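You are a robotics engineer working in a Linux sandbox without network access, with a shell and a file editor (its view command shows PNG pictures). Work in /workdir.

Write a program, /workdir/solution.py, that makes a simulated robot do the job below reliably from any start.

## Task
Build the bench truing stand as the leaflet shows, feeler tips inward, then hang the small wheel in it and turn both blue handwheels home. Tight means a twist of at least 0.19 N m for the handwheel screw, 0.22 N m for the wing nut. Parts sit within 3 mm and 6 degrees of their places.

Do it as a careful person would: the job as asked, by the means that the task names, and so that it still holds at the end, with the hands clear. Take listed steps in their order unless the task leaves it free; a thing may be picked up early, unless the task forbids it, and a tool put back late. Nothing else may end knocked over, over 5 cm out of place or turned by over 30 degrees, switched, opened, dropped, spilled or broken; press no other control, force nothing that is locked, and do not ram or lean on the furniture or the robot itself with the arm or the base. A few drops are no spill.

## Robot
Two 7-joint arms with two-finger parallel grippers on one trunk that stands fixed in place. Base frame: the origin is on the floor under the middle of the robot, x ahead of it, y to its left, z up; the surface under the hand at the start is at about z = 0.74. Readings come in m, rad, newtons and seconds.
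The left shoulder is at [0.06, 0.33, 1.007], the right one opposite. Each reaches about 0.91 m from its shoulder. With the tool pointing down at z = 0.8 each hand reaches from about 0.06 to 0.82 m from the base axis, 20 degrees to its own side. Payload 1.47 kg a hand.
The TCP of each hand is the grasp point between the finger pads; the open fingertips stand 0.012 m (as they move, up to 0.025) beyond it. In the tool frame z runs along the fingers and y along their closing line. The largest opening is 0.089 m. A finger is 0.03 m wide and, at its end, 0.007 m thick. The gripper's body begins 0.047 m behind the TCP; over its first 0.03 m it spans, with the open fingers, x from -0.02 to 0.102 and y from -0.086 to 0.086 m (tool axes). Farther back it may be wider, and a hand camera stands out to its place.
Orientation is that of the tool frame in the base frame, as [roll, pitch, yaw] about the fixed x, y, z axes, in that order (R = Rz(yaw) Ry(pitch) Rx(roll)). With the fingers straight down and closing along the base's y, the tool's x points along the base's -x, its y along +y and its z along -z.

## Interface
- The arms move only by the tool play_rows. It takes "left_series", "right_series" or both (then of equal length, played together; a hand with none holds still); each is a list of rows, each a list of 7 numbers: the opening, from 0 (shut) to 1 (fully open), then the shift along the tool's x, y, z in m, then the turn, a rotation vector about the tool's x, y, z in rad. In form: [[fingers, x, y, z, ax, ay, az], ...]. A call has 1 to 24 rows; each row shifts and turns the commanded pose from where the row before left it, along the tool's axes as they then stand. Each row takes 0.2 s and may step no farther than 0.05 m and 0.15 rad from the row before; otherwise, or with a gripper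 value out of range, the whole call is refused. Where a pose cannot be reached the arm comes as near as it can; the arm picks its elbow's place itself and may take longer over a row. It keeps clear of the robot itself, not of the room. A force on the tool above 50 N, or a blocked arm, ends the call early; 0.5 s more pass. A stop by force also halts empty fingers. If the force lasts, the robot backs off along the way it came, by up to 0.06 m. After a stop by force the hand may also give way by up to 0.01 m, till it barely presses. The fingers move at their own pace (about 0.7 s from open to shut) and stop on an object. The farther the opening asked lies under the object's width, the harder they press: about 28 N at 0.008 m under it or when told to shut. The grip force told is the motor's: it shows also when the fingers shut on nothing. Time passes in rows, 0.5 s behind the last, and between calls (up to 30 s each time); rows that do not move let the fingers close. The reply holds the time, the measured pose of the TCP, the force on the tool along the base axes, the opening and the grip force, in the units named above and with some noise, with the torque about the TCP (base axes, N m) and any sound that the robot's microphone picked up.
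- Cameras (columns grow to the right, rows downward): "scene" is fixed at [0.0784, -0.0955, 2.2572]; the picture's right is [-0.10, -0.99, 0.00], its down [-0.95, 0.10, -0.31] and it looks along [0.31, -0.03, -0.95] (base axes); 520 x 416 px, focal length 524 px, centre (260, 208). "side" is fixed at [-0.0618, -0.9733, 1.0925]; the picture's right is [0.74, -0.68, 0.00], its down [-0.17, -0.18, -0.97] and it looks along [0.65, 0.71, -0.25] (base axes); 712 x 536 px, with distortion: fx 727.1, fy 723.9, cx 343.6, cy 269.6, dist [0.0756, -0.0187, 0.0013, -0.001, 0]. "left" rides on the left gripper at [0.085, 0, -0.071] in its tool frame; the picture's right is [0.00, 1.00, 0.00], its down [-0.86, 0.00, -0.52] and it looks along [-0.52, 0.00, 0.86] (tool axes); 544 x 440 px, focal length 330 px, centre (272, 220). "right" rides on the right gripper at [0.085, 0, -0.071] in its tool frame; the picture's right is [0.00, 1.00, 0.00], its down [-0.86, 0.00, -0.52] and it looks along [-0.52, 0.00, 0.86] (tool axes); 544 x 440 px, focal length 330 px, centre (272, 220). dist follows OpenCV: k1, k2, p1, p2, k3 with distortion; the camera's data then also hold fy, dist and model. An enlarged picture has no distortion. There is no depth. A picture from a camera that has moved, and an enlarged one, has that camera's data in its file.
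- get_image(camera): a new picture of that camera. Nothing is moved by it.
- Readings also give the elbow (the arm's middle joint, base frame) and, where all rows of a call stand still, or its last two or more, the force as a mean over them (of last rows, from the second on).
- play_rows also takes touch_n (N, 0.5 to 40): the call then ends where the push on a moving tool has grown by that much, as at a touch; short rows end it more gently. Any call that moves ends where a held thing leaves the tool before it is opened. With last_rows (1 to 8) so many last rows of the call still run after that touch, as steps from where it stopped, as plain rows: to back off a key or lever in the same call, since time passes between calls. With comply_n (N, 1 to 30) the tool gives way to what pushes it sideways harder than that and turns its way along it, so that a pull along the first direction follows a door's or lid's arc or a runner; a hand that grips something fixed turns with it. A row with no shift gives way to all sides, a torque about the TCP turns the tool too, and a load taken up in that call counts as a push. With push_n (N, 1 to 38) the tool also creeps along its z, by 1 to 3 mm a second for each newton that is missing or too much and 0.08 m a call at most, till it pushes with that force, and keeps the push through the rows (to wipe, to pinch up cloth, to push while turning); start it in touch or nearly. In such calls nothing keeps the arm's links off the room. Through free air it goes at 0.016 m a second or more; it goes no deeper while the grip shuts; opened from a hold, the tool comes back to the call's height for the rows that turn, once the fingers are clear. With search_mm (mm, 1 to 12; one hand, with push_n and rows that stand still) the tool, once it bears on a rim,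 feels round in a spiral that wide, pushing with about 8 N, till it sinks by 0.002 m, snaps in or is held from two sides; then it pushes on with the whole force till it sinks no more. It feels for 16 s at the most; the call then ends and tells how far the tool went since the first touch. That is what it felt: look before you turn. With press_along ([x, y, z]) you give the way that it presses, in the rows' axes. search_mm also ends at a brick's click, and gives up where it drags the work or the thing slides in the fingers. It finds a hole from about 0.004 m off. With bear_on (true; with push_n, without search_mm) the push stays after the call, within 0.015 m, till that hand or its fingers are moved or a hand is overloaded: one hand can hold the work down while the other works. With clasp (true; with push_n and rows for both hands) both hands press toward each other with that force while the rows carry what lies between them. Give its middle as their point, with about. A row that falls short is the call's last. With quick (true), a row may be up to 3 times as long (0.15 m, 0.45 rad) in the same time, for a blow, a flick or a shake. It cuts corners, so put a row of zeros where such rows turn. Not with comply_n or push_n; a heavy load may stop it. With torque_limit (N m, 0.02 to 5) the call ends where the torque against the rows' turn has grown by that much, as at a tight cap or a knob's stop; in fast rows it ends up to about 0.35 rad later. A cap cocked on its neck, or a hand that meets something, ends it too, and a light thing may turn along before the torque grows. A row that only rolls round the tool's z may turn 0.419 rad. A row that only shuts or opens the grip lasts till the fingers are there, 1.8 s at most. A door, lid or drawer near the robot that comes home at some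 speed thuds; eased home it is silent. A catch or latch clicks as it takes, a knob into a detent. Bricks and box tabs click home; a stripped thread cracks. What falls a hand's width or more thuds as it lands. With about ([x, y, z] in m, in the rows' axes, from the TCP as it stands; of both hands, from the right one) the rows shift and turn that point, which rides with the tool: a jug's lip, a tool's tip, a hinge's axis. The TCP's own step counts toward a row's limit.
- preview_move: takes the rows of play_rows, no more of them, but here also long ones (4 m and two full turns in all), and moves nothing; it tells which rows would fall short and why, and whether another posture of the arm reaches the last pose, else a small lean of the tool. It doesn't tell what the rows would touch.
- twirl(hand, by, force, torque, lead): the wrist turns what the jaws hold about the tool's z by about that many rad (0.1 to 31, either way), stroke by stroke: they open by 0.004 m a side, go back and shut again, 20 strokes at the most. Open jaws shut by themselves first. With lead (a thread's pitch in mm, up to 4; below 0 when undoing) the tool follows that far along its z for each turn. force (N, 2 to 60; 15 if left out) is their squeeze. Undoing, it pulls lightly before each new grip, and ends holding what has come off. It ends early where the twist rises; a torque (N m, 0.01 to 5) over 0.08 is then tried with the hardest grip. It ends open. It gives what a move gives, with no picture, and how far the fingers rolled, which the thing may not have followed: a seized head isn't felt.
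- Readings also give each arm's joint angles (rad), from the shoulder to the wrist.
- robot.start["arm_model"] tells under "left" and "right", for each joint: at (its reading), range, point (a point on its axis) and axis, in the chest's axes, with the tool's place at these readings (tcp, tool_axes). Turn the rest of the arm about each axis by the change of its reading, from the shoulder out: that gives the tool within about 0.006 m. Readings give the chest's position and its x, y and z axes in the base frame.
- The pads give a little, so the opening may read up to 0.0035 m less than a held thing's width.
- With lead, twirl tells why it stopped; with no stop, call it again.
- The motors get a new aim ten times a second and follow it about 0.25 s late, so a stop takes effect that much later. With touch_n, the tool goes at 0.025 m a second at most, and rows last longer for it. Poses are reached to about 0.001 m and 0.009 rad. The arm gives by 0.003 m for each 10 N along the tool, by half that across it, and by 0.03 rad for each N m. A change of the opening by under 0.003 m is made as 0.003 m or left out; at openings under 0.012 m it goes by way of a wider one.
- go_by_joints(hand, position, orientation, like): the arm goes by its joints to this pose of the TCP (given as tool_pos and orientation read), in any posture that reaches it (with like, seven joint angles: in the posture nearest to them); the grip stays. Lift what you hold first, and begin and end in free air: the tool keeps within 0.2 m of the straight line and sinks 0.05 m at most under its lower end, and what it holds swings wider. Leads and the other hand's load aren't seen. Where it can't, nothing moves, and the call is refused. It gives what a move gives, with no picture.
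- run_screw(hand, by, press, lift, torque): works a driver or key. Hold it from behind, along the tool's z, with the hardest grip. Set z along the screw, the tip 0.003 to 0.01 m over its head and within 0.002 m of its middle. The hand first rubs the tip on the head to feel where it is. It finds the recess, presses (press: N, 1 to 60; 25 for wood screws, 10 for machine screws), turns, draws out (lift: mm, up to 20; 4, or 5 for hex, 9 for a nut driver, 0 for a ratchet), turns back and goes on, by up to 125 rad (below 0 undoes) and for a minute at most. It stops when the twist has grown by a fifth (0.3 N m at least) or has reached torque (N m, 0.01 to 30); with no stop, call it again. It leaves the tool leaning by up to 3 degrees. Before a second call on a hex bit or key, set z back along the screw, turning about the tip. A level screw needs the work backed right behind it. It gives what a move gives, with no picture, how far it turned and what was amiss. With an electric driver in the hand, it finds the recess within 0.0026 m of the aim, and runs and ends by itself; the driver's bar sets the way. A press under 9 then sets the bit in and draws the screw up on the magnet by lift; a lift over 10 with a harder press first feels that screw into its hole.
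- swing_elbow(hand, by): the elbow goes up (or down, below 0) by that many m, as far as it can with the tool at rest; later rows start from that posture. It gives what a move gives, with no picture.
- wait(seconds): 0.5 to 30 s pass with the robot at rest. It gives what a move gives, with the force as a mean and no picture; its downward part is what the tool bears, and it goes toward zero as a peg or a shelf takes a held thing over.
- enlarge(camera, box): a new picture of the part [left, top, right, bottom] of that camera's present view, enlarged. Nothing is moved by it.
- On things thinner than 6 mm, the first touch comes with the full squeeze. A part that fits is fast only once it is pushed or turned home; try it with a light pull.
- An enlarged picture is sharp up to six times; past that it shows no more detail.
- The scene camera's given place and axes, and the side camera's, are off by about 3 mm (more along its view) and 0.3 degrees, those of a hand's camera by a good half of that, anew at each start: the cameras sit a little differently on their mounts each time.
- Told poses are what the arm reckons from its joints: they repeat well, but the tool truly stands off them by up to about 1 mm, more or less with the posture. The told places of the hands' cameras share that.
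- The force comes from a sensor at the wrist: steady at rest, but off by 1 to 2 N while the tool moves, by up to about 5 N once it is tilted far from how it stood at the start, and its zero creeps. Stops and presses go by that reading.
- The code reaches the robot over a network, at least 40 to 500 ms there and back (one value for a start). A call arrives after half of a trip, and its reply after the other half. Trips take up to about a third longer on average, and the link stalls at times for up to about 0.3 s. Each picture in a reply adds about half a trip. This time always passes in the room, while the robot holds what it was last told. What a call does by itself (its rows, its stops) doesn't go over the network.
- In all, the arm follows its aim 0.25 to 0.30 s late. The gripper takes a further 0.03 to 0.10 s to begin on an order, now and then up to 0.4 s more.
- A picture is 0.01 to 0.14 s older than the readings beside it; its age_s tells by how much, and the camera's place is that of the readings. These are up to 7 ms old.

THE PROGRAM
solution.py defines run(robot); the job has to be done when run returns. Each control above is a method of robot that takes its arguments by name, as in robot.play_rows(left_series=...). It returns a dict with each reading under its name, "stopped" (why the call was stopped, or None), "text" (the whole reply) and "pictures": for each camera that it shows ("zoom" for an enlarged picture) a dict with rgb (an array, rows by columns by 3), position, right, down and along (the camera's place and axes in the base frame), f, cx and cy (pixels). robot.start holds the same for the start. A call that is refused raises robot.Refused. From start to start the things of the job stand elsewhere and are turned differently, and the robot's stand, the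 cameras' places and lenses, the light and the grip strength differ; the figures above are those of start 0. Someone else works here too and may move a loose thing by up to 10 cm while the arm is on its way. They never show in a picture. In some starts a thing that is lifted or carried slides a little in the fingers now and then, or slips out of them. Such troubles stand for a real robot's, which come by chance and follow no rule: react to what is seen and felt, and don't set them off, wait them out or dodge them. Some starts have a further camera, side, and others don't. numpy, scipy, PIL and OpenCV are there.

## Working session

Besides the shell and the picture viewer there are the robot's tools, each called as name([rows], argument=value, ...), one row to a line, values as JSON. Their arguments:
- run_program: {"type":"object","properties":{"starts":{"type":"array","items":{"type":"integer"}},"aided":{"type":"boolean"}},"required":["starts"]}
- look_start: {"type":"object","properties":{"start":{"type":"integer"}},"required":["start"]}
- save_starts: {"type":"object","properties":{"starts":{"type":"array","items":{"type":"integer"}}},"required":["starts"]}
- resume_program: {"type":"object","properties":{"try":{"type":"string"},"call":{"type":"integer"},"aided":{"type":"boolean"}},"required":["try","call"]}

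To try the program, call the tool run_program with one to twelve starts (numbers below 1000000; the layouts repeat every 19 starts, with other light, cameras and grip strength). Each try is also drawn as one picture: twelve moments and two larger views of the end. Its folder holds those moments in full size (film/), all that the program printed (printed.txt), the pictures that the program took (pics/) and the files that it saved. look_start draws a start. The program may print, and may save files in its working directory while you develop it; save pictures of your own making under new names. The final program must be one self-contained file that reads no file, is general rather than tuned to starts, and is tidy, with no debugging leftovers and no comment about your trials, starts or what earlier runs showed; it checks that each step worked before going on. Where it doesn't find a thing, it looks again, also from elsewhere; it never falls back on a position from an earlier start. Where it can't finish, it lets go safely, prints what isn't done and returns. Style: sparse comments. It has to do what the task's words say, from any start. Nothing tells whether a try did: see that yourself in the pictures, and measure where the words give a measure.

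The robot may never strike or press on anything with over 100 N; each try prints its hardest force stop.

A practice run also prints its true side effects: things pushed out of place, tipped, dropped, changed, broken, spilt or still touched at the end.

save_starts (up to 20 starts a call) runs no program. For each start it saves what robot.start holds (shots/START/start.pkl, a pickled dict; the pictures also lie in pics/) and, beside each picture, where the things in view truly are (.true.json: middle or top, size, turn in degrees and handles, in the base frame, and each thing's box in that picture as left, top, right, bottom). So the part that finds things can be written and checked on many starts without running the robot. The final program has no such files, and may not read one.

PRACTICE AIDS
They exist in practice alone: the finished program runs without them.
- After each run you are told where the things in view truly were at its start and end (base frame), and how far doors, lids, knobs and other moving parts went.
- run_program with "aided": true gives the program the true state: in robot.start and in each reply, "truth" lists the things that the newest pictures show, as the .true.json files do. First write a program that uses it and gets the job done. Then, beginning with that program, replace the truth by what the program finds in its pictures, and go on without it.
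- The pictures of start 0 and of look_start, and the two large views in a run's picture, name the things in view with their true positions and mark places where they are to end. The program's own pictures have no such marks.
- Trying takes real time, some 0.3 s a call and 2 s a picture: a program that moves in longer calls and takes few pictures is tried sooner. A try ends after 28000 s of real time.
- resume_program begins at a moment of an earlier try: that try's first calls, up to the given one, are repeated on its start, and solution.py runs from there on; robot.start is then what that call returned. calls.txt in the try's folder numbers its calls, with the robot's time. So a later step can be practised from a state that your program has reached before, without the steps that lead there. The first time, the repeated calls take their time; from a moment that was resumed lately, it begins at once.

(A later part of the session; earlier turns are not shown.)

```bash
cd /workdir && sed -n 1,420p src/i_job.py
```

```text
# ---------------------------------------------------------------- looking round

UNSEEN = np.array([block(150, 1200, -1200, 1200, 0, 970), block(560, 1200, -1200, 1200, 0, 1020),
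                   block(720, 1200, -1200, 1200, 0, 2000)])
ROUNDS = [[((400, -500), (400, -480)), ((470, 30), (490, 0)), ((520, 270), (580, 290)), ((410, 420), (410, 390)),
           ((540, -200), (600, -240)), ((420, -270), (400, -290)), ((560, -450), (620, -460))],
          [((480, -580), (520, -480)), ((450, -100), (480, -260)), ((560, -320), (700, -330)),
           ((450, 160), (480, 330)), ((520, 520), (580, 440))]]
PATCHES = [np.array((x, y, TABLE)) for x in (340, 500, 640) for y in range(-540, 541, 180)]


class Scouting:
    """Moves the arms about the bench and finds things with their cameras."""

    def __init__(self, robot):
        readings = dict(robot.start)
        self.arms = [Arm(robot, side, readings) for side in ('left', 'right')]
        self.bench = Bench()
        self.sides = deque([(10, 110), (10, -110), (-170, 0), (-50, 0)])

    def other(self, arm):
        return self.arms[arm is self.arms[0]]

    def obstacles(self, arm):
        return np.concatenate([self.bench.hull(*(a.held for a in self.arms)), self.other(arm).hull])

    def steer(self, arm, goal, gap=None):
        try:
            arm.travel(goal, self.obstacles(arm), gap)
        except Bumped as bump:
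            self.bench.bumps += bump.boxes
            raise

    def park(self, arm):
        if not arm.parked:
            self.steer(arm, arm.berth)
            arm.parked = True

    def go(self, arm, goal, gap=None):
        self.park(self.other(arm))
        arm.parked = False
        self.steer(arm, goal, gap)

    def overview(self, stations):
        """Pictures of the bench from high above, each with the arm that took it."""
        pictures = []
        for eye, target in stations:
            arm, eye = self.arms[eye[1] < 0], np.r_[eye, 1200.0]
            arm = self.other(arm) if arm.held else arm
            goal = aimed(eye, (*target, TABLE), eye - arm.chain.shoulder)
            try:
                if self.bench.all(BASE) and self.bench.all(LEAFLET):
                    self.go(arm, goal, WIDEST)
                else:
                    arm.travel(goal, np.concatenate([UNSEEN, self.other(arm).hull]), WIDEST)
            except Trouble:
                continue
            pictures.append((arm, arm.picture()))
        return pictures

    def seat_cameras(self, views):
        mounts = adjust(self.bench.things, views, {arm.side: MOUNT for arm in self.arms})
        for arm in self.arms:
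            arm.mount = mounts[arm.side]

    def take_stock(self):
        bench, pictures = self.bench, [(arm, arm.lens) for arm in self.arms]
        for stations in ROUNDS:
            pictures += self.overview(stations)
            for arm in self.arms:
                arm.white, arm.mount = white_of([p for a, p in pictures if a is arm]), MOUNT
            views = [arm.view(p) for arm, p in pictures]
            self.seat_cameras(views)
            bench.find_large(views)
            views = [arm.view(p) for arm, p in pictures]
            self.seat_cameras(views)
            bench.find_rest(views)
            bench.find_back(views)
            missing = [kind.name for kind, count in KIT.items() if len(bench.all(kind)) < count]
            note('stock', missing, bench.back, [(t.kind.name[:3], *t.middle.round().astype(int).tolist()) for t in bench.things])
            if not missing:
                return
        if not bench.all(BASE):
            raise Trouble('the base is nowhere to be seen')

    def spy(self, point, radius):
        """Views of the surroundings of a point, from one side after another."""
        point = np.r_[point[:2], TABLE + 10]
        self.sides.rotate()
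        for aside in self.sides:
            for rise, arm in itertools.product((0, 90, 180), sorted(self.arms, key=lambda a: norm(a.chain.shoulder - point))):
                eye = point + (*aside, min(270 + 1.6 * radius, 450) + rise)
                goal = aimed(eye, point, eye - arm.chain.shoulder)[None]
                if not arm.held and np.isfinite(arm.chain.solve(goal)[1][0]) and arm.clearance(goal, WIDEST, self.bench.hull())[0] > 25:
                    try:
                        self.go(arm, goal[0], WIDEST)
                    except Trouble:
                        continue
                    yield arm.look(point, 125 + radius)
                    break

    def relocate(self, arm, thing):
        """Looks closely at where the thing should be; tells whether it is there."""
        kind, bench = thing.kind, self.bench
        view = arm.look(thing.middle, kind.shape.radius + 12)

        def fitted(guess):
            return bench.refine(kind, in_phase(kind, guess, [view], bench.shapes(thing)), [view], thing)

        support, T = fitted(thing.pose)
        note('relocate', kind.name, support, (kind.nearest(T, thing.pose) - thing.pose)[:3, 3], np.degrees(apart(kind.nearest(T, thing.pose), thing.pose)[1]),
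             show=(view, [(kind.shape, T)]))
        if support < kind.seen + 0.13:
            for U in bench.search(kind, [view], thing, around=thing.middle, span=kind.shape.radius, least=0.25):
                if kind is FEELER and U[2, 2] > 0.9:
                    U = min((U @ spin for spin in spins(4)), key=lambda V: apart(V, thing.pose)[1])
                support, T = max((support, T), fitted(U), key=lambda c: c[0])
            note('searched', support, (T - thing.pose)[:3, 3], show=(view, [(kind.shape, T)]))
        if support > kind.seen:
            thing.pose = T if kind.round else kind.nearest(T, thing.pose)
        return support > kind.seen

    def review(self, stations):
        """Looks over the bench again, and searches for whatever is no longer where it was."""
        bench, views = self.bench, [arm.view(p) for arm, p in self.overview(stations)]
        if bench.bumps:
            bench.find_leaflet(views)
        for thing in [t for t in bench.things if views and t.seat is None and t.kind in KIT and t.kind is not LEAFLET]:
            kind = thing.kind
            if thing in [arm.held for arm in self.arms] or thing.known and kind.shape.radius < 38:
                continue
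            support, T = bench.refine(kind, thing.pose, views, thing) if thing.known else (0.0, None)
            found = bench.search(kind, views, thing, least=max(support + 0.08, kind.seen))
            found += [T] * bool(support > kind.seen and not kind.alike(T, thing.pose, 3, 0.03))
            note('review', kind.name, support, [apply(T, kind.shape.middle).round() for T in found])
            if found:
                bench.place(thing, found[0])

    def search_near(self, thing, point, sides):
        kind, bench, views = thing.kind, self.bench, []
        for view in itertools.islice(self.spy(point, kind.shape.radius), sides):
            views.append(view)
            found = (kind is not WASHER and bench.search(kind, views, thing)
                     or bench.search(kind, views[-1:], thing, around=point, span=130))
            note('seek', kind.name, point.round(), [(apply(T, kind.shape.middle).round(), T[2, :3]) for T in found], show=(view, [(kind.shape, T) for T in found]))
            if found:
                return bench.place(thing, found[0])

    def seek(self, thing):
        """Finds a thing that is not where it was thought to be, looking farther and farther afield."""
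        last = thing.middle
        steps = [partial(self.search_near, thing, last, 4), *(partial(self.review, stations) for stations in ROUNDS)]
        if thing.at_home:
            steps.insert(0, steps.pop(1))
        if thing.kind.shape.radius < 45:
            steps += [partial(self.search_near, thing, p, 1) for p in sorted(PATCHES, key=lambda p: norm(p - last))]
        for step in steps:
            step()
            if thing.known:
                return
        raise Trouble(f'the {thing.kind.name} is nowhere to be seen')


# ---------------------------------------------------------------- handling

STAND_SEEN = 0.25


class Handling(Scouting):
    """Takes things and sets them down."""

    def pick(self, thing, take):
        """Takes the thing and lifts it; False if it turns out to lie otherwise than planned for."""
        arm, grip, kind = take.arm, take.grip, thing.kind
        before, rolled = kind.plain(thing.pose), kind.rolled(thing.pose)
        self.go(arm, take.hover, grip.width + grip.slack)
        thing.known = self.relocate(arm, thing)
        after = kind.nearest(kind.plain(thing.pose), before)
        tool, fixed = after @ inv(before) @ take.tool, self.bench.hull(thing)
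        as_planned = kind.alike(after, before, 8, 0.2) and not (grip.cornered and kind.rolled(thing.pose) > rolled)
        if not thing.known or not as_planned or arm.clearance(tool[None], arm.opening, fixed)[0] < 0:
            return False
        if arm.touch(moved(tool, (grip.depth + 6) * unit(take.back)), 6, 5):
            note('blocked early', (arm.pose - tool)[:3, 3])
            return self.miss(thing, take)
        arm.settle(arm.aim, 0.6)
        low = 0 < bottom(tool @ hand_hull(grip.width)) - apply(thing.pose, kind.shape.corners)[:, 2].min() < 1.8
        if not arm.touch(tool, 4):
            arm.settle(tool)
        elif apart(arm.pose, tool)[0] > 2:
            note('blocked', (arm.pose - tool)[:3, 3])
            return self.miss(thing, take)
        grounded = low and kind is not BAR and arm.touch(moved(tool, -6 * Z), 2, 0.8)
        if grounded:  # the fingertips come forward as they close
            raised = moved(arm.aim, (tip(grip.width) - tip(arm.gap) - 0.3) * Z)
            arm.play([raised] * 3, np.maximum([arm.opening, grip.width + 3.5, grip.width], 12.5))
        arm.set_gap(max(grip.width - (16 if kind is NUT else 10), 0))
        note('gripped', kind.name, arm.gap, (arm.pose - tool)[:3, 3], arm.force)
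        if not -min(4, 0.7 * grip.width) < arm.gap - grip.width < 2.5:
            if kind is NUT and grounded and grip.width - 4 > arm.gap > 12:
                self.tow(thing, take)
            return self.miss(thing, take)
        if kind is FEELER and thing.pose[2, 2] > 0.9 and not self.see_tip(arm, thing):
            thing.pose = thing.pose @ turn(Z, PI)
            return self.miss(thing, take)
        thing.missed = []
        arm.take(thing)
        arm.grip[1, 3] = inv(grip.pose)[1, 3]
        arm.move(moved(arm.aim, kind.lift * Z), 10)
        return True

    def miss(self, thing, take):
        """Backs off from a thing that is not as the fingers sought it."""
        arm, grip = take.arm, take.grip
        thing.missed.append((grip.width, grip.depth))
        if thing.kind is FEELER and thing.pose[2, 2] > 0.9 and len(thing.missed) % 2 == 0:
            thing.pose = thing.pose @ turn(Z, PI / 2)
        arm.set_gap(grip.width + grip.slack)
        arm.move(take.hover, 15)
        return False

    def tow(self, thing, take):
        """Slides a thing that is badly caught to where more grips reach it."""
        arm, gap = take.arm, take.grip.width + take.grip.slack
        for way in ways_out(self.bench, thing)[:6] if arm.gap > arm.opening + 1 else ():
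            path = np.array([*glide(arm.aim, moved(arm.aim, way), np.linspace(0, 1, 6)), moved(take.hover, way)])
            if (arm.clearance(displaced(path, 5 * Z), gap, self.bench.hull(thing)).min() > 0
                    and np.isfinite(arm.chain.solve(path)[1]).all()):
                note('tow', way)
                arm.move(moved(arm.aim, way + Z), 5)
                thing.pose, take.tool = moved(thing.pose, way), moved(take.tool, way)
                return

    def drag(self, thing):
        """Draws a thing that cannot be gripped where it lies into the open; False if there is no way to."""
        for stance, way in drags(self.arms, self.bench, thing):
            arm, before = stance.arm, thing.middle
            try:
                self.go(arm, stance.hover, 0)
            except Trouble:
                continue
            thing.known = self.relocate(arm, thing)
            if thing.known and norm(thing.middle - before) < 8:
                tool = moved(stance.tool, thing.middle - before)
                arm.move(moved(tool, 10 * unit(stance.back)), 12)
                arm.settle(moved(tool, 5 * Z))
                arm.touch(moved(tool, -6 * Z), 2.5, 1.5)
                note('drag', way, (arm.pose - tool)[:3, 3])
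                arm.play(arm.line(moved(arm.aim, way), 3), push=-4 * Z)
                arm.move(moved(stance.hover, way), 12)
                thing.pose, thing.missed = moved(thing.pose, way), []
                thing.known = self.relocate(arm, thing)
            return True
        return False

    def see_tip(self, arm, thing):
        """Tells by its red face whether the gripped feeler's tip points as thought."""
        view = arm.look(apply(thing.pose, 50 * Z), 30)
        side = np.sign(apply(inv(thing.pose), view.eye)[0])
        spots = view.project(apply(thing.pose, [[(side * 4.8, y, 61) for y in (-1, 0, 1)]]))
        red, green, _ = sample(view.image, spots).mean((0, 1)) + 6
        note('tip', side, red / green, show=(view, [(FEELER.shape, thing.pose)]))
        return (red > 1.4 * green) != (side > 0)

    def see_held(self, arm, view):
        """Sees how the held thing sits in the fingers; it may have slid or swung."""
        thing, kind, radius = arm.held, arm.held.kind, arm.held.kind.shape.radius
        others, pads = self.bench.shapes(thing), view.tool @ shift(z=tip(arm.gap) - 6)
        T, parts = in_phase(kind, view.tool @ arm.grip, [view], others), [(kind.shape, np.eye(4))]

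        def fitted(U, spread, axes, favour):
            U, support = fit(parts, U, [view], spread, others, (3, 2, 1.2, 0.8, 0.5, 0.4), axes)
            filled = fill(kind.shape, U, T, view) if kind.shape.colour in VIVID else 0
            if kind is NUT and arm.gap < 6:  # seen edge-on, it shows too few edges to go by
                aside = (U - T)[:3, 3] @ pads[:3, 0]
                return favour + 0.2 * support + 3 * filled - 0.15 * ramp(abs(aside + 0.5), 1, 2.2), U
            return favour + support + 0.5 * filled, U

        slips = scatter((4, 0, 4), np.clip(45 / radius, 0.3, 0.7) * np.array((0.4, 1, 0.15)))
        slips[:, :3, 3] -= dice.uniform(0, min(radius, SLIDE), (len(slips), 1)) * pads[2, :3] * (1, 0, 1)
        swung = shortlist(parts, T, pads @ slips @ inv(pads) @ T, view, others, np.clip(radius / 60, 0.5, 1.5), 10)
        plumb = frame(pads[:3, 3], -Z, np.cross(pads[:3, 1], -Z))
        fits = [fitted(T, (1.5, 0.5, 0.2, 0.006, 0.006, 0.015), pads, 0.15),
                *(fitted(moved(T, -d * Z), (0.7, 0.5, 2, 0.02, 0.02, 0.02), plumb, 0.07)
                  for d in np.arange(0, min(radius, SLIDE) + 1, 3.6)),
                *(fitted(U, (2, 0.5, 2, 0.03, 0.05, 0.03), pads, 0) for U in (T, *swung))]
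        thing.pose = kind.nearest(max(fits, key=lambda c: c[0])[1], view.tool @ arm.grip)
        change = inv(pads) @ thing.pose @ inv(view.tool @ arm.grip) @ pads
        note('held', fits[0][0], max(c[0] for c in fits[1:]), change[:3, 3], np.degrees(rotvec(change)))
        arm.grip = inv(view.tool) @ thing.pose

    def see_stand(self, view, point):
        """Fits the base and what is mounted on it to a close view; gives how well they fit."""
        bench, mounted = self.bench, [t for t in self.bench.things if t.seat is not None]
        parts = [(BASE.shape, np.eye(4)), *POST_SHAPES, *((t.kind.shape, t.seat) for t in mounted)]
        B = level(*bench.base.pose[:2, 3], TABLE, yaw_of(bench.base.pose[:3, 0]))
        others = bench.shapes(bench.base, *mounted)

        def fitted(T, reaches):
            return fit(parts, level(*T[:2, 3], TABLE, yaw_of(T[:3, 0])), [view], (2, 2, 0.7, 0.001, 0.001, 0.004),
                       others, reaches, pose(point))

        shoved = pose(point) @ scatter((20, 20, 0), (0, 0, 0.08)) @ pose(-point) @ B
        tries = [fitted(T, (3, 2, 1.2, 0.8)) for T in (B, *shortlist(parts, B, shoved, view, others, 1.0, 6))]
        T = max(tries, key=lambda c: c[1] - 0.07 * ramp(norm(apply(c[0] @ inv(B), point) - point), 1, 8))[0]
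        T, support = fitted(T, (1.5, 1.2, 0.8, 0.6, 0.5, 0.4))
        note('stand', support, apply(T @ inv(B), point) - point, np.degrees(rotvec(T @ inv(B)))[2])
        if support > STAND_SEEN:
            bench.move_stand(T)
        return support

    def release(self, stance):
        arm = stance.arm
        if arm.held:
            arm.held.pose, arm.held = arm.pose @ arm.grip, None
        arm.set_gap(stance.grip.width + stance.grip.slack)
        arm.play(arm.line(moved(arm.aim, stance.back), 12))

    def set_down(self, thing, put, place):
        arm, kind = put.arm, thing.kind
        self.go(arm, moved(put.tool, kind.lift * Z))
        view = arm.look(apply(arm.pose @ arm.grip, kind.shape.middle), kind.shape.radius + 25)
        self.see_held(arm, view)
        wanted = put.tool @ inv(put.grip.pose)
        wanted = kind.nearest(wanted, put.tool @ arm.grip)

        def posed(share):
            tool = turned(put.tool, share * rotvec(wanted @ inv(put.tool @ arm.grip)), put.tool[:3, 3])
            T = tool @ arm.grip
            drop = apply(wanted, kind.shape.corners)[:, 2].min() - apply(T, kind.shape.corners)[:, 2].min()
            return moved(tool, np.r_[(apply(wanted, kind.centre) - apply(T, kind.centre))[:2], drop])

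        tools = np.array([posed(share) for share in (1, 0.7, 0.4, 0)])
        free = arm.clearance(tools, arm.gap + put.grip.slack, self.bench.hull(thing))
        tool = tools[np.argmax(np.minimum(free, -0.5))]
        if place[2, 3] < TABLE + 15 if kind is FEELER else kind.stored and kind.alike(place, thing.home, 3, 0.1):
            arm.settle(moved(tool, kind.lift * Z))
            if arm.touch(moved(tool, 4 * Z), 2.5, 3):
                arm.feel(-Z, 4, 4)
        else:
            arm.move(moved(tool, (SLIDE + 4) * Z), 12)
            arm.touch(moved(tool, 5 * Z), 3, 4)
        met = arm.touch(moved(arm.aim, ((tool - arm.aim)[2, 3] - 2.5) * Z), 2.5, 1.2)
        note('set down', met, free, (arm.pose - tool)[:3, 3], arm.force, show=(view, [(kind.shape, thing.pose)]))
        self.release(put)
        thing.pose = place
        thing.known = self.relocate(arm, thing)

    def put_aside(self, arm):
        """Sets the held thing down wherever its present seat in the fingers allows."""
        thing, kind = arm.held, arm.held.kind
        grip, places = Grip(inv(arm.grip), arm.width, 0, 0, False, 10), [thing.home, *rest_places(self.bench, thing)]
        puts = Options(arm, kind, places, self.bench.hull(thing), kind.lift * Z, sway=kind.sway, grips=[grip])
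        n = puts.cost[:, 0].argmin()
        if not np.isfinite(puts.cost[n, 0]):
            raise Trouble(f'there is no place to set the {kind.name} down')
        self.set_down(thing, puts.stance(n, 0), places[n])


# ---------------------------------------------------------------- the job

class Job(Handling):
    def __init__(self, robot):
        super().__init__(robot)
        self.sites, self.failures = sites(), 0

    @property
    def whim(self):
        """How much costlier a way may be than the best, so that a new try differs from those that failed."""
        return 3 * max(self.failures - 1, 0)

    def ends(self, site, thing):
        """Each arm's options for holding the thing at the site."""
        B, kind = self.bench.base.pose, site.kind
        if kind is NUT:
            return [Spin(arm, kind, B @ site.seat, self.bench.hull(thing)) for arm in self.arms]
        way, use = (site.entry + 10 + SLIDE * site.axis[2]) * B[:3, :3] @ site.axis, [g.mounts for g in kind.grips]
        ends = [Options(arm, kind, [B @ site.seat], self.bench.hull(thing), way, use) for arm in self.arms]
        for options in ends:
            sight = apply(B @ site.seat, site.focus) - (options.tools @ MOUNT)[..., :3, 3]
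            options.all += 3 * (1 - np.abs(sight @ unit(way)) / np.linalg.norm(sight, axis=-1)) * site.axis[2]
        return ends

    def choose(self, site):
        """The thing to fetch for a site, the options for mounting it, and the next carry; None to look again."""
        kind, bench, goal = site.kind, self.bench, (self.bench.base.pose @ site.seat)[:3, 3]
        if not bench.loose(kind):
            bench.things.append(Thing(kind, pose(goal)))
            bench.things[-1].known = False
        for thing in bench.loose(kind):
            if not thing.known:
                self.seek(thing)
        for thing in sorted(bench.loose(kind), key=lambda t: norm(t.middle - goal) + 500 * t.at_home):
            ends = self.ends(site, thing)
            carry = plan(self.arms, bench, thing, np.array([o.cost[0] for o in ends]), self.whim)
            if (not carry or len(thing.missed) > 2) and (kind is NUT or not thing.at_home) and self.drag(thing):
                return None
            if carry:
                return thing, ends, *carry
        for thing in bench.loose(kind):
            thing.known = False
        raise Trouble(f'no hand can bring the {kind.name} to its place')

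    def fetch(self, site):
        """Takes a thing in a grip that suits the site; gives the stance for mounting it."""
        for thing, ends, take, put, place in filter(None, (self.choose(site) for _ in range(10))):
            note('plan', thing.kind.name, take.arm.side, thing.kind.grips.index(take.grip), put is None)
            if self.pick(thing, take):
                if put is None:
                    return ends[self.arms.index(take.arm)].stance(0, thing.kind.grips.index(take.grip))
                self.set_down(thing, put, place)
        raise Trouble(f'the {site.kind.name} cannot be taken')

    def line_up(self, site, arm, seat, height):
        """Brings the held thing before its site by sight; gives the tool's pose with the thing at its seat."""
        bench = self.bench
        for spare in (SLIDE * site.axis[2], 0, 0, 0, 0):
            before = bench.base.pose @ seat @ inv(arm.grip)
            axis = bench.base.pose[:3, :3] @ site.axis
            self.go(arm, moved(before, (height + 6.5 + spare) * axis))
```

```bash
cd /workdir && sed -n 420,700p src/i_job.py
```

```text
            self.go(arm, moved(before, (height + 6.5 + spare) * axis))
            point = apply(arm.pose @ arm.grip, site.focus)
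            view = arm.look(point, site.span)
            self.see_held(arm, view)
            if self.see_stand(view, point) < STAND_SEEN:
                self.review(ROUNDS[0][1:5])
            tool = bench.base.pose @ seat @ inv(arm.grip)
            note('aim', (tool - before)[:3, 3], show=(view, bench.shapes()))
            if arm.clearance(tool[None], arm.gap + 4, bench.hull(arm.held))[0] < -1.5:
                break
            if not spare and not arm.parked and np.all(np.less(apart(before, tool), (5, 0.06))):
                arm.move(moved(tool, height * axis), 10)
                arm.settle(moved(tool, height * axis), 0.3)
                return tool
        raise Trouble(f'the {site.kind.name} cannot be lined up with its place')

    def insert(self, site, arm, seat):
        """Lines the held thing up and slides it in as far as it goes."""
        def left():
            return np.dot((arm.pose - tool)[:3, 3], axis)

        def push():
            arm.touch(moved(arm.aim, -(left() + site.beyond) * axis), 3, 1.5)

        for _ in range(3):
            tool = self.line_up(site, arm, seat, site.entry + 2.5)
            axis = self.bench.base.pose[:3, :3] @ site.axis
            push()
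            note('in', left(), (arm.pose - tool)[:3, 3], arm.force)
            if left() > site.entry - 4 and site.kind is SCREW:
                arm.probe(-axis)
                push()
                note('probed', left(), (arm.pose - tool)[:3, 3], arm.force)
            elif left() > site.entry - 4:
                arm.feel(-axis, 5, 4)
                note('felt', left(), (arm.pose - tool)[:3, 3], arm.force)
            if 2.5 < left() < site.entry - 4:
                arm.wiggle(-axis, (tool @ arm.grip)[:3, 3], 0.04)
                push()
                note('wiggled', left(), (arm.pose - tool)[:3, 3], arm.force)
            if left() < max(4.5, 0.4 * site.entry * site.axis[2]):
                return
            if arm.touch(moved(arm.aim, (site.entry + 6 - left()) * axis), 12, 4):
                raise Stuck(f'the {site.kind.name} is jammed')
        raise Trouble(f'the {site.kind.name} does not go in')

    def start_nut(self, site, arm, seat):
        """Sets the held nut on its stud and gives it a first half turn; gives the tool's pose at the stud's top."""
        for attempt in range(5):
            tool = self.line_up(site, arm, seat, 3.5)
            arm.touch(moved(tool, -5 * Z), 2.5, 1.0)
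            if attempt and (tool - arm.pose)[2, 3] < 1.2:
                arm.feel(-Z, 4)
            came = arm.roll(PI, 0.2, push=-4 * Z, torque_limit=0.15)[0]
            note('started', (arm.pose - tool)[:3, 3], arm.force, arm.twist)
            if (tool - arm.pose)[2, 3] > 1.0 and came > PI - 0.1 and arm.holds_back(Z):
                return tool
            arm.roll(-came)
            if arm.holds_back(Z):
                raise Stuck('the wing nut is on its thread')
            arm.move(moved(arm.aim, 6 * Z), 2)
        raise Trouble('the wing nut does not take the thread')

    def regrip(self, arm, start, stroke):
        """Lets go, rolls back to the start of the stroke and takes hold again; gives the idle twist."""
        grip, clear = arm.held.kind.grips[0], arm.held.kind.thread.clear
        gap, high = grip.width + grip.slack, start @ shift(z=-clear)
        arm.play([arm.aim, *([arm.aim @ shift(z=-clear / 2), arm.aim @ shift(z=-clear)] if clear else [])], gap)
        arm.aim = arm.abreast(arm.aim, start[:3, 2])
        idle, path = arm.twist, arm.line(high @ turn(Z, stroke))
        path += [high @ turn(Z, a) for a in np.linspace(stroke, 0, int(stroke / 0.41) + 2)[1:]]
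        path += [high, start @ shift(z=-clear / 2), start, start, start] if clear else [start, start]
        if arm.play(path, [gap] * (len(path) - 1) + [max(grip.width - 14, 0)]) or not -3 < arm.gap - grip.width < 3:
            raise Trouble(f'the {arm.held.kind.name} is not where it was')
        return idle

    def run_home(self, arm, top, stroke, roll, idle=0.0):
        """Turns the held thing, which is on its thread, till it is tight.

        `top` is the tool's pose at the thread's beginning and a stroke's start, `roll` how far it has come from that.
        """
        thread, axis = arm.held.kind.thread, top[:3, 2]
        start, taken, snug = pose(arm.pose[:3, 3], top[:3, :3]), arm.pose, 0
        for _ in range(90):
            if roll > stroke - 0.04:
                chord = (arm.pose - taken)[:3, 3]
                pivot = (taken - top)[:3, 3] + (chord + np.cross(axis, chord) / np.tan(stroke / 2)) / 2
                off = np.clip(pivot @ top[:3, :2], -2.5, 2.5) - (start - top)[:3, 3] @ top[:3, :2]
                start = start @ shift(*np.clip(off, -1, 1))
                roll, idle, taken = 0.0, self.regrip(arm, start, stroke), arm.pose
            left = thread.travel - (start - top)[:3, 3] @ axis
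            near, begun = left < 1.5 + thread.lead * stroke / (2 * PI), left < thread.travel - 2
            if snug:
                came, stopped = arm.roll(0.05, 0.03)
            elif begun:
                came, stopped = arm.roll(stroke - roll, 0.15 if near else 0.4, thread.lead, torque_limit=0.13)
            else:
                came, stopped = arm.roll(stroke - roll, 0.22, push=4 * axis, torque_limit=0.13)
            roll += came
            start = moved(start, thread.lead * came / (2 * PI) * axis) if begun else arm.abreast(start, axis)
            note('stroke', roll, left, (inv(start) @ arm.pose)[:3, 3], arm.force @ start[:3, :3], '%.3f' % (arm.twist - idle), arm.gap, bool(stopped))
            if arm.twist - idle > thread.twist and left < 3.5:
                return
            if arm.twist - idle > thread.twist or left < -4:
                break
            snug = 3 if stopped or arm.twist - idle > 0.12 else max(snug - 1, 0)
        raise Trouble(f'the {arm.held.kind.name} does not come tight')

    def see_mounted(self, arm, site):
        """Gives the pose in which the site's thing is seen, or None if it is not at its seat."""
        bench, thing, kind, seat = self.bench, site.thing, site.kind, site.thing.seat
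        thing.pose, thing.seat, thing.known = bench.base.pose @ seat, None, True
        point = thing.middle if kind.thread else apply(thing.pose, site.focus) + 10 * Z
        view = arm.look(point, site.span)
        self.see_stand(view, point)
        thing.pose, thing.seat, others = bench.base.pose @ seat, seat, bench.shapes(thing)
        guesses, spread, axes = [thing.pose], (3, 3, 3, 0.03, 0.03, 0.1), None
        if kind.thread:
            spread, axes = (0.7, 0.7, 3, 0.06, 0.06, 0.1), thing.pose @ shift(z=kind.thread.pivot)
            loose = axes @ scatter((0.7, 0.7, 6), (0.12, 0.12, 0)) @ dice.choice(spins(98), 4000) @ inv(axes) @ thing.pose
            guesses += shortlist([(kind.shape, np.eye(4))], thing.pose, loose, view, others, 0.6, 12)
        T, support = fit_kind(kind, guesses, [view], spread, others, (3, 2, 1.3, 0.9, 0.6), axes)
        aside = norm(np.cross(apply(T, kind.shape.middle) - thing.middle, unit(thing.middle - view.eye)))
        shown = coverage(kind.shape, T, [view], [open_part(view, (), kind.shape.colour)]) * bool(kind.thread)
        note('mounted', support, aside, shown, (T - thing.pose)[:3, 3], np.degrees(angle(T[:3, 2], thing.pose[:3, 2])), show=(view, others + [(kind.shape, T)]))
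        return T if shown > 0.5 or support > site.seen and aside < site.play else None

    def lose(self, site):
        site.thing.seat, site.thing.known, site.thing = None, False, None
        raise Trouble(f'the {site.kind.name} is not at its place')

    def tamp(self, stance, tool):
        """Presses a washer that has caught on its stud down with the fingertips."""
        arm = stance.arm
        arm.move(moved(tool, 18 * Z), 10, 13)
        arm.settle(arm.aim)
        arm.touch(moved(tool, -1.5 * Z), 4, 1.5)
        note('tamped', (arm.pose - tool)[:3, 3], arm.force)
        arm.move(moved(tool, 18 * Z), 10)
        self.release(stance)

    def tighten(self, site):
        """Takes hold of a thing that is on its thread or in its bore, and turns it home."""
        thing, kind, bench, grip = site.thing, site.kind, self.bench, site.kind.grips[0]
        spin = min((Spin(arm, kind, bench.base.pose @ site.seat, bench.hull(thing)) for arm in self.arms),
                   key=lambda s: s.least + dice.uniform(0, self.whim))
        if not np.isfinite(spin.least):
            raise Trouble(f'no hand has room to turn the {kind.name}')
        arm, stance = spin.arm, spin.stance()
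        note('spin', arm.side, spin.least, spin.stroke)
        self.go(arm, stance.hover, grip.width + grip.slack)
        T = self.see_mounted(arm, site)
        if T is None:
            self.lose(site)
        top = frame((bench.base.pose @ site.seat @ grip.pose)[:3, 3], stance.tool[:3, 2], stance.tool[:3, 0])
        sunk = np.clip((T @ grip.pose - top)[:3, 3] @ top[:3, 2], -5, kind.thread.travel)
        roll = rotvec(inv(top) @ T @ grip.pose)[2] % PI * (kind is NUT)
        straight = top @ turn(Z, roll) @ shift(z=sunk)
        sag = np.cross(top[:3, 2], (T @ grip.pose)[:3, 2])
        tool = turned(straight, sag * (kind is SCREW and norm(sag) > 0.04), apply(T, kind.thread.pivot * Z))
        arm.move(tool @ shift(z=-14), 12)
        arm.settle(arm.aim)
        if not arm.touch(tool, 4):
            arm.settle(tool)
        idle = arm.twist
        arm.set_gap(max(grip.width - 14, 0))
        note('gripped', arm.gap, sunk, roll, (inv(tool) @ arm.pose)[:3, 3], arm.force @ top[:3, :3], arm.twist - idle, arm.joints)
        if not -3 < arm.gap - grip.width < 3:
            raise Trouble(f'the {kind.name} is not between the fingers')
        arm.take(thing)
        arm.move(straight, 5)
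        self.run_home(arm, top, spin.stroke, roll, idle)
        self.leave_tight(site, stance)

    def leave_tight(self, site, stance):
        held = inv(self.bench.base.pose) @ stance.arm.pose @ stance.arm.grip
        self.release(stance)
        site.thing.seat = frame(site.seat[:3, 3] - site.kind.thread.travel * site.axis, site.seat[:3, 2], held[:3, 0])
        self.bench.move_stand(self.bench.base.pose)
        site.done = True

    def mount(self, site):
        stance, bench, kind = self.fetch(site), self.bench, site.kind
        arm, thing = stance.arm, stance.arm.held
        seat = kind.nearest(inv(bench.base.pose) @ stance.tool @ inv(stance.grip.pose),
                            inv(bench.base.pose) @ stance.tool @ arm.grip)
        try:
            if kind is NUT:
                top = self.start_nut(site, arm, seat)
                site.thing, thing.seat = thing, moved(seat, -6 * Z)
                self.run_home(arm, top, PI, PI)
                return self.leave_tight(site, stance)
            self.insert(site, arm, seat)
        except Stuck:
            note('stuck', arm.force)
        except Slipped:
            if site.thing or norm((thing.pose - bench.base.pose @ seat)[:3, 3]) > site.entry + 12:
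                raise
        tool = arm.pose
        self.release(stance)
        site.thing, thing.seat = thing, moved(seat, -site.drop * Z)
        if kind.thread:
            return self.tighten(site)
        T = self.see_mounted(arm, site)
        if T is None and kind is WASHER:
            self.tamp(stance, pose((bench.base.pose @ seat @ inv(arm.grip))[:3, 3], tool[:3, :3]))
            T = self.see_mounted(arm, site)
        if T is None:
            self.lose(site)
        if kind is WASHER:
            sight = unit(T[:3, 3] - (arm.pose @ arm.mount)[:3, 3])
            off = (T - thing.pose)[:3, 3] - sight * (T - thing.pose)[2, 3] / sight[2]
            thing.seat = moved(thing.seat, np.clip(off, -0.8, 0.8) @ bench.base.pose[:3, :3])
        site.done = True

    def recover(self):
        """Empties the hands after a step has gone wrong."""
        for arm in self.arms:
            if apart(arm.aim, arm.pose)[0] > 3:
                arm.move(arm.pose, 10)
            if arm.held and arm.held.seat is None:
                self.put_aside(arm)
            elif arm.held or arm.gap < 10:
                arm.held = None
                arm.set_gap(arm.gap + 11)

    def work(self):
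        if not self.bench.things:
            self.take_stock()
        for site in self.sites:
            if not site.done:
                checkpoint(self, site)
            for self.failures in itertools.count():
                if site.done:
                    break
                try:
                    self.recover()
                    if self.bench.bumps:
                        self.review(ROUNDS[0])
                    (self.tighten if site.thing else self.mount)(site)
                    self.bench.bumps = []
                except (Trouble, ValueError) as trouble:
                    note('TROUBLE', trouble if isinstance(trouble, Trouble) else traceback.format_exc())
                    checkpoint(self, 'trouble')
                    if self.failures == 9:
                        raise Trouble(trouble)

    def withdraw(self):
        """Ends with empty hands, clear of the work."""
        for arm in sorted(self.arms, key=lambda a: a.parked):
            with suppress(Trouble):
                self.recover()
            with suppress(Trouble):
                if arm.held:
                    arm.touch(moved(arm.aim, (TABLE - arm.aim[2, 3]) * Z), 3, 5)
                    self.release(Stance(arm, Grip(arm.grip, arm.gap, 0, 0, False, 12), arm.aim, HOVER * Z))
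            with suppress(Trouble):
                self.park(arm)


def run(robot):
    job = Job(robot)
    try:
        job.work()
    except Trouble as trouble:
        print(f'Stopped: {trouble}.')
    finally:
        job.withdraw()
    undone = Counter(site.kind.name for site in job.sites if not site.done)
    print('Not done: ' + ', '.join(f'{n} x {name}' for name, n in undone.items()) if undone else
          'The stand is built, the wheel hangs in it and both handwheels are home.')
```

```bash
cd /workdir && cat src/f_arm.py
```

```text
# ---------------------------------------------------------------- the arms

GIVE = 0.45  # mm for each newton on the tool


def link_hull(points):
    """Boxes round the forearm and the wrist."""
    a, b = points[:, [3, 5]], points[:, [5, 6]]
    z = (b - a) / np.linalg.norm(b - a, axis=2, keepdims=True)
    x = np.cross(z, Z) + 1e-6
    x /= np.linalg.norm(x, axis=2, keepdims=True)
    hull = np.tile(np.eye(4), (len(points), 2, 1, 1))
    hull[:, :, :3] = np.stack([70 * x, 50 * np.cross(z, x), (b - a) / 2 + 40 * z, (a + b) / 2], 3)
    return hull


def aimed(eye, target, up):
    """The tool pose whose camera stands at `eye` and looks at `target`."""
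    along = np.asarray(target, float) - eye
    return frame(eye, along, np.cross(along, up)) @ inv(MOUNT)


class Arm:
    def __init__(self, robot, side, readings):
        self.robot, self.side, self.readings = robot, side, readings
        chest = pose(1000 * np.array(readings['chest position']), np.array(readings['chest axes']).T)
        self.chain = Chain(readings['arm_model'][side], chest)
        self.lens, self.bias = robot.start['pictures'][side], np.zeros(3)
        self.bias = (camera_of(self.lens) - self.pose @ MOUNT)[:3, 3]
        self.aim, self.opening, self.tare = self.pose, self.gap, self.force
        self.mount, self.white = MOUNT, np.ones(3)
        self.held, self.grip, self.width = None, np.eye(4), 0.0
        outward = np.sign(self.chain.shoulder[1])
        self.berth = frame((330, 500 * outward, 1110), -Z, (1, outward, 0))
        self.parked = False

    def read(self, name):
        return np.array(self.readings[f'{self.side}_{name}'], float)

    @property
    def pose(self):
        R = Rotation.from_euler('xyz', self.read('orientation')).as_matrix()
        return pose(1000 * self.read('tool_pos') + self.bias, R)

    @property
    def gap(self):
        return 1000 * float(self.read('finger_gap'))

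    @property
    def joints(self):
        return self.read('joint angles')

    @property
    def force(self):
        return self.read('wrist_force')

    @property
    def twist(self):
        return -float(self.read('moment') @ self.pose[:3, 2])

    @property
    def hull(self):
        points = self.chain.forward(self.joints[None])[2]
        return np.concatenate([self.pose @ hand_hull(self.gap), link_hull(points)[0]])

    def call(self, name, **arguments):
        try:
            reply = getattr(self.robot, name)(**arguments)
        except self.robot.Refused as refusal:
            raise Refusal(f'the robot refused a move ({refusal})')
        self.readings.update(reply)
        return reply

    def rows(self, path, gaps):
        steps = [inv(a) @ b for a, b in zip([self.aim, *path], path)]
        return [[float(np.clip(g / WIDEST, 0, 1)), *(s[:3, 3] / 1000).tolist(), *rotvec(s).tolist()]
                for s, g in zip(steps, gaps)]

    def play(self, path, gap=None, push=None, **options):
        """One row for each pose, if need be under a steady push; gives the reason if the arm stopped early."""
        gaps = np.broadcast_to(self.opening if gap is None else gap, len(path))
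        if push is not None:
            along = unit(push)
            asked = max(norm(push) - float(self.tare @ along), 1.0)
            options.update(push_n=asked, press_along=(along @ self.aim[:3, :3]).tolist())
        for i in range(0, len(path), 24):
            part = path[i:i + 24]
            stopped = self.call('play_rows', **{self.side + '_series': self.rows(part, gaps[i:])}, **options)['stopped']
            self.opening = float(gaps[i + len(part) - 1])
            self.arrive(part[-1], stopped)
            if stopped:
                return stopped
        if push is not None:
            self.aim = moved(self.abreast(self.aim, along), GIVE * (asked + self.tare @ along) * along)
        return None

    def take(self, thing):
        self.held, self.grip, self.width = thing, inv(self.pose) @ thing.pose, self.gap

    def abreast(self, T, along):
        """The pose T, shifted along that direction to where the tool is."""
        return moved(T, along * (along @ (self.pose - T)[:3, 3]))

    def arrive(self, goal, stopped):
        """Notes where the motors now aim, and checks that the hand still holds what it held."""
        thing = self.held
        if stopped:
            goal = self.pose if 'measured' in stopped else self.abreast(goal, unit((goal - self.aim)[:3, 3]))
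        self.aim = goal
        if thing and self.opening < self.width - 1 and self.gap < 0.65 * self.opening + 0.35 * self.width:
            self.held = None
            if thing.seat is None:
                thing.pose, thing.known = self.pose @ self.grip, False
            raise Slipped(f'the {thing.kind.name} has left the fingers')

    def line(self, goal, pace=30.0, spin=0.14):
        off, twist = apart(self.aim, goal)
        n = int(max(off / pace, twist / spin)) + 1
        return list(glide(self.aim, goal, np.arange(1, n + 1) / n))

    def move(self, goal, pace=30.0, gap=None):
        self.confirm(goal, self.play(self.line(goal, pace), gap))

    def confirm(self, goal, stopped):
        if stopped or apart(self.pose, goal)[0] > 15:
            raise Trouble(f'the {self.side} arm did not arrive ({stopped})')

    def touch(self, goal, force=3.0, pace=2.0):
        """Creeps toward the goal; tells whether it met something, twice at the same place."""
        for attempt in range(5):
            before, stopped = self.pose, self.play(self.line(goal, pace, 0.03), touch_n=force)
            if not stopped:
                return False
            if 'limit' in stopped or attempt and apart(before, self.pose)[0] < 0.6:
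                break
        return True

    def feel(self, along, force=6.0, width=2.5):
        """Feels round for a hole and presses into it."""
        if not self.play([self.aim] * 2, push=force * along, search_mm=width):
            self.aim = moved(self.pose, GIVE * (self.tare - self.force))
            self.move(self.pose)

    def probe(self, along):
        """Taps round about with the held thing till it slips into its hole."""
        start, across = moved(self.pose, -3 * along), frame(along, along, Z)[:3, :2]
        for offset in np.vstack([circle(1.4, 3), circle(1.8, 3, phase=PI), circle(3.2, 7)]):
            self.move(moved(self.pose, along * (along @ (start - self.pose)[:3, 3])), 5)
            self.settle(moved(start, across @ offset))
            self.touch(moved(self.aim, 10 * along), 4, 1.5)
            if along @ (self.pose - start)[:3, 3] > 7:
                return

    def wiggle(self, along, point, swing, force=4.0):
        """Presses while it turns to and fro round that line."""
        path = [turned(self.aim, along * swing * np.sin(a), point) for a in np.linspace(0, 2 * PI, 17)[1:]]
        self.play(path, push=force * along)

    def roll(self, by, step=0.4, lead=0.0, **options):
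        """Turns about the tool's z, following a thread of that lead; gives how far it came and why it stopped."""
        start, angles = self.aim, np.linspace(0, by, int(abs(by) / step) + 2)[1:]
        stopped = self.play([start @ turn(Z, a) @ shift(z=lead * a / (2 * PI)) for a in angles], **options)
        return by / 2 + wrap(rotvec(inv(start) @ self.pose)[2] - by / 2), stopped

    def holds_back(self, along):
        """Tells by a light pull whether the held thing is fast."""
        start = self.abreast(self.aim, along)
        self.touch(moved(start, 5 * along), 3, 0.7)
        return along @ (self.pose - start)[:3, 3] < 2.5

    def set_gap(self, gap):
        self.play([self.aim], gap)

    def settle(self, goal, within=0.4):
        """Goes to a goal in free air and takes out what the joints lag behind."""
        for _ in range(3):
            off, twist = apart(self.pose, goal)
            if off < within and twist < 0.006:
                break
            self.aim = self.pose
            self.move(goal, 10)

    def rooms(self, tools, gap, fixed, load=(), points=None):
        """The room left round each box of the hand, of what it carries and of the arm, for each tool pose."""
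        hull = np.concatenate([hand_hull(gap), load]) if len(load) else hand_hull(gap)
        moving = tools[:, None] @ hull
        if points is not None:
            moving = np.concatenate([moving, link_hull(points)], 1)
        return room(moving, fixed)

    def clearance(self, tools, gap, fixed, points=None):
        return self.rooms(tools, gap, fixed, points=points).min(1)

    def exits(self, T, count):
        """Poses that lead away from T: straight up, straight back, and up with the wrist tipped toward the shoulder."""
        inward = unit((self.chain.shoulder - T[:3, 3]) * (1, 1, 0))
        exits = [moved(T, far * way) for way in (Z, -T[:3, 2]) for far in (30, 60, 110, 170, 250)]
        for far in np.geomspace(30, 350, count):
            tipped = turned(T, np.cross(Z, inward) * dice.uniform(-0.2, 1) * far / 350, T[:3, 3])
            exits.append(moved(tipped, far * unit(Z + 0.4 * inward + dice.normal(0, 0.5, 3))))
        return exits

    def route(self, goal, fixed, count):
        """Postures that lead to the goal by free, straight moves of the joints; none if it finds no way."""
        load = self.grip @ self.held.kind.hull if self.held else ()
        lane = [pose((340, y, 1120), self.berth[:3, :3]) for y in range(-450, 451, 150)]
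        Q, strain, _ = self.chain.solve(np.array([goal, *self.exits(self.aim, count), *self.exits(goal, count), *lane]))
        if not np.isfinite(strain[0]):
            raise Trouble(f'the {self.side} arm does not reach so far')
        Q[-len(lane):, 6] = (self.joints[6] + Q[0, 6]) / 2
        Q = np.vstack([self.joints, np.clip(Q[np.isfinite(strain)], *self.chain.limits.T)])
        ends, _, points = self.chain.forward(Q[:2])
        given = self.rooms(ends, self.gap, fixed, load, points) - 1.5

        def risk(Q):
            tools, _, points = self.chain.forward(Q)
            far = np.linalg.norm((tools[:, None, :3, 3] - ends[:, :3, 3]) * (1, 1, 0.2), axis=2)
            wanted = np.minimum((given + 0.2 * np.maximum(far - 20, 0)[..., None]).min(1), 38)
            free = self.rooms(tools, self.gap, fixed, load, points)
            tight = np.max(np.maximum(wanted - free, 0) / (np.abs(free) + 2), 1)
            return np.where(free.min(1) < np.minimum(wanted.min(1), 5), np.inf, 3 * tight)

        risks = risk(Q)
        Q, risks = Q[risks < 20], risks[risks < 20]
        cost = 0.7 + np.linalg.norm((Q[:, None] - Q) * (1, 1, 1, 1, 0.6, 0.6, 0.3), axis=2)
        risks, tested, fresh = np.maximum(risks[:, None], risks), np.full(cost.shape, np.inf), np.ones(cost.shape, bool)
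        for share in 0.5, 0.2, 0.8:
            for pairs in np.array_split(np.argwhere(np.triu((risks < 20) & (cost > 1.1))), len(Q) ** 2 // 600 + 1):
                i, j = pairs.T
                risks[i, j] = risks[j, i] = np.maximum(risks[i, j], risk(Q[i] + share * (Q[j] - Q[i])))
        bound = cost + risks
        for attempt in range(600):
            way = cheapest_way(bound)
            legs = [leg for leg in zip(way, way[1:]) if fresh[leg]]
            if not legs or attempt > 80 and cheapest_way(tested):
                break
            i, j = leg = legs[-(attempt % 2)]
            steps = int(np.abs(Q[j] - Q[i]) @ (60, 70, 30, 55, 30, 40, 16)) + 4
            fresh[leg], tested[leg] = False, cost[leg] + risk(np.linspace(Q[i], Q[j], steps)).max()
            bound[leg] = tested[leg]
        return Q[cheapest_way(tested)]

    def swing(self, goal, joints):
        stopped = self.call('go_by_joints', hand=self.side, position=((goal[:3, 3] - self.bias) / 1000).tolist(),
                            orientation=Rotation.from_matrix(goal[:3, :3]).as_euler('xyz').tolist(),
                            like=joints.tolist())['stopped']
        self.arrive(goal, stopped)
        return stopped

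    def hop(self, goal, joints, splits=2):
        start, posture = self.aim, self.joints
        try:
            stopped = self.swing(goal, joints)
        except Refusal:
            if not splits:
                raise
            half = (posture + joints) / 2
            self.hop(self.chain.forward(half[None])[0][0], half, splits - 1)
            return self.hop(goal, joints, splits - 1)
        if stopped:
            met = moved(self.pose, 25 * unit((goal - start)[:3, 3])) @ hand_hull(self.gap)
            self.swing(start, posture)
            raise Bumped(self.side, met)
        self.confirm(goal, stopped)
        self.tare = self.force

    def back_off(self, fixed):
        """Draws the empty hand straight away from whatever is still beside or between its fingers."""
        def free(T):
            return min(self.clearance(T[None], gap, fixed)[0] for gap in (0, self.opening))

        for far, way in itertools.product((20, 40, 60), (-self.aim[:3, 2], Z)) if free(self.aim) < 5 else ():
            goal = moved(self.aim, far * way)
            room_left = self.clearance(glide(self.aim, goal, np.linspace(0, 1, 7)), self.opening, fixed)
            if free(goal) > 8 and room_left.min() > min(room_left[0], 3) - 1 and np.isfinite(self.chain.solve(goal[None])[1][0]):
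                note('back off', far, way, free(self.aim))
                return self.move(goal, 12)

    def travel(self, goal, fixed, gap=None):
        """Goes round the fixed boxes to the goal, in hops that bow but little."""
        if not self.held and apart(self.aim, goal)[0] > 30:
            self.back_off(fixed)
        if gap is not None and gap < self.opening - 1:
            self.set_gap(gap)
        if max(apart(self.aim, goal)) > 0.01:
            Q = self.route(goal, fixed, 20)
            Q = Q if len(Q) else self.route(goal, fixed, 90)
            if not len(Q):
                raise Trouble(f'the {self.side} arm finds no free way')
            postures = []
            for a, b in zip(Q, Q[1:]):
                p = self.chain.forward(np.linspace(a, b, 9))[0][:, :3, 3]
                bow = np.linalg.norm(p - np.linspace(p[0], p[-1], 9), axis=1).max()
                postures += list(np.linspace(a, b, int(max(np.sqrt(bow / 45), np.abs(b - a).max() / 2.4)) + 2)[1:])
            for T, q in zip([*self.chain.forward(np.array(postures))[0][:-1], goal], postures):
                self.hop(T, q)
        if gap is not None and gap > self.opening + 1:
            self.set_gap(gap)

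    def picture(self):
        return self.robot.get_image(camera=self.side)['pictures'][self.side]

    def view(self, picture, gap=None):
        return View(picture, self.side, self.mount, self.white, self.gap if gap is None else gap)

    def look(self, point=None, span=0.0):
        """A picture; with a point, enlarged so that it shows about `span` round it."""
        if point is None:
            return self.view(self.picture())
        q, lens = apply(inv(self.pose @ self.mount), point), self.lens
        size, scale = np.array(lens['rgb'].shape[1::-1]), lens['f'] / max(q[2], 1)
        half = size / 2 * np.clip(2 * span * scale / size[1], 1 / 6, 1)
        middle = np.clip((lens['cx'], lens['cy']) + scale * q[:2], half, size - half)
        part = np.r_[middle - half, middle + half].round().astype(int).tolist()
        return self.view(self.robot.enlarge(camera=self.side, box=part)['pictures']['zoom'])
```

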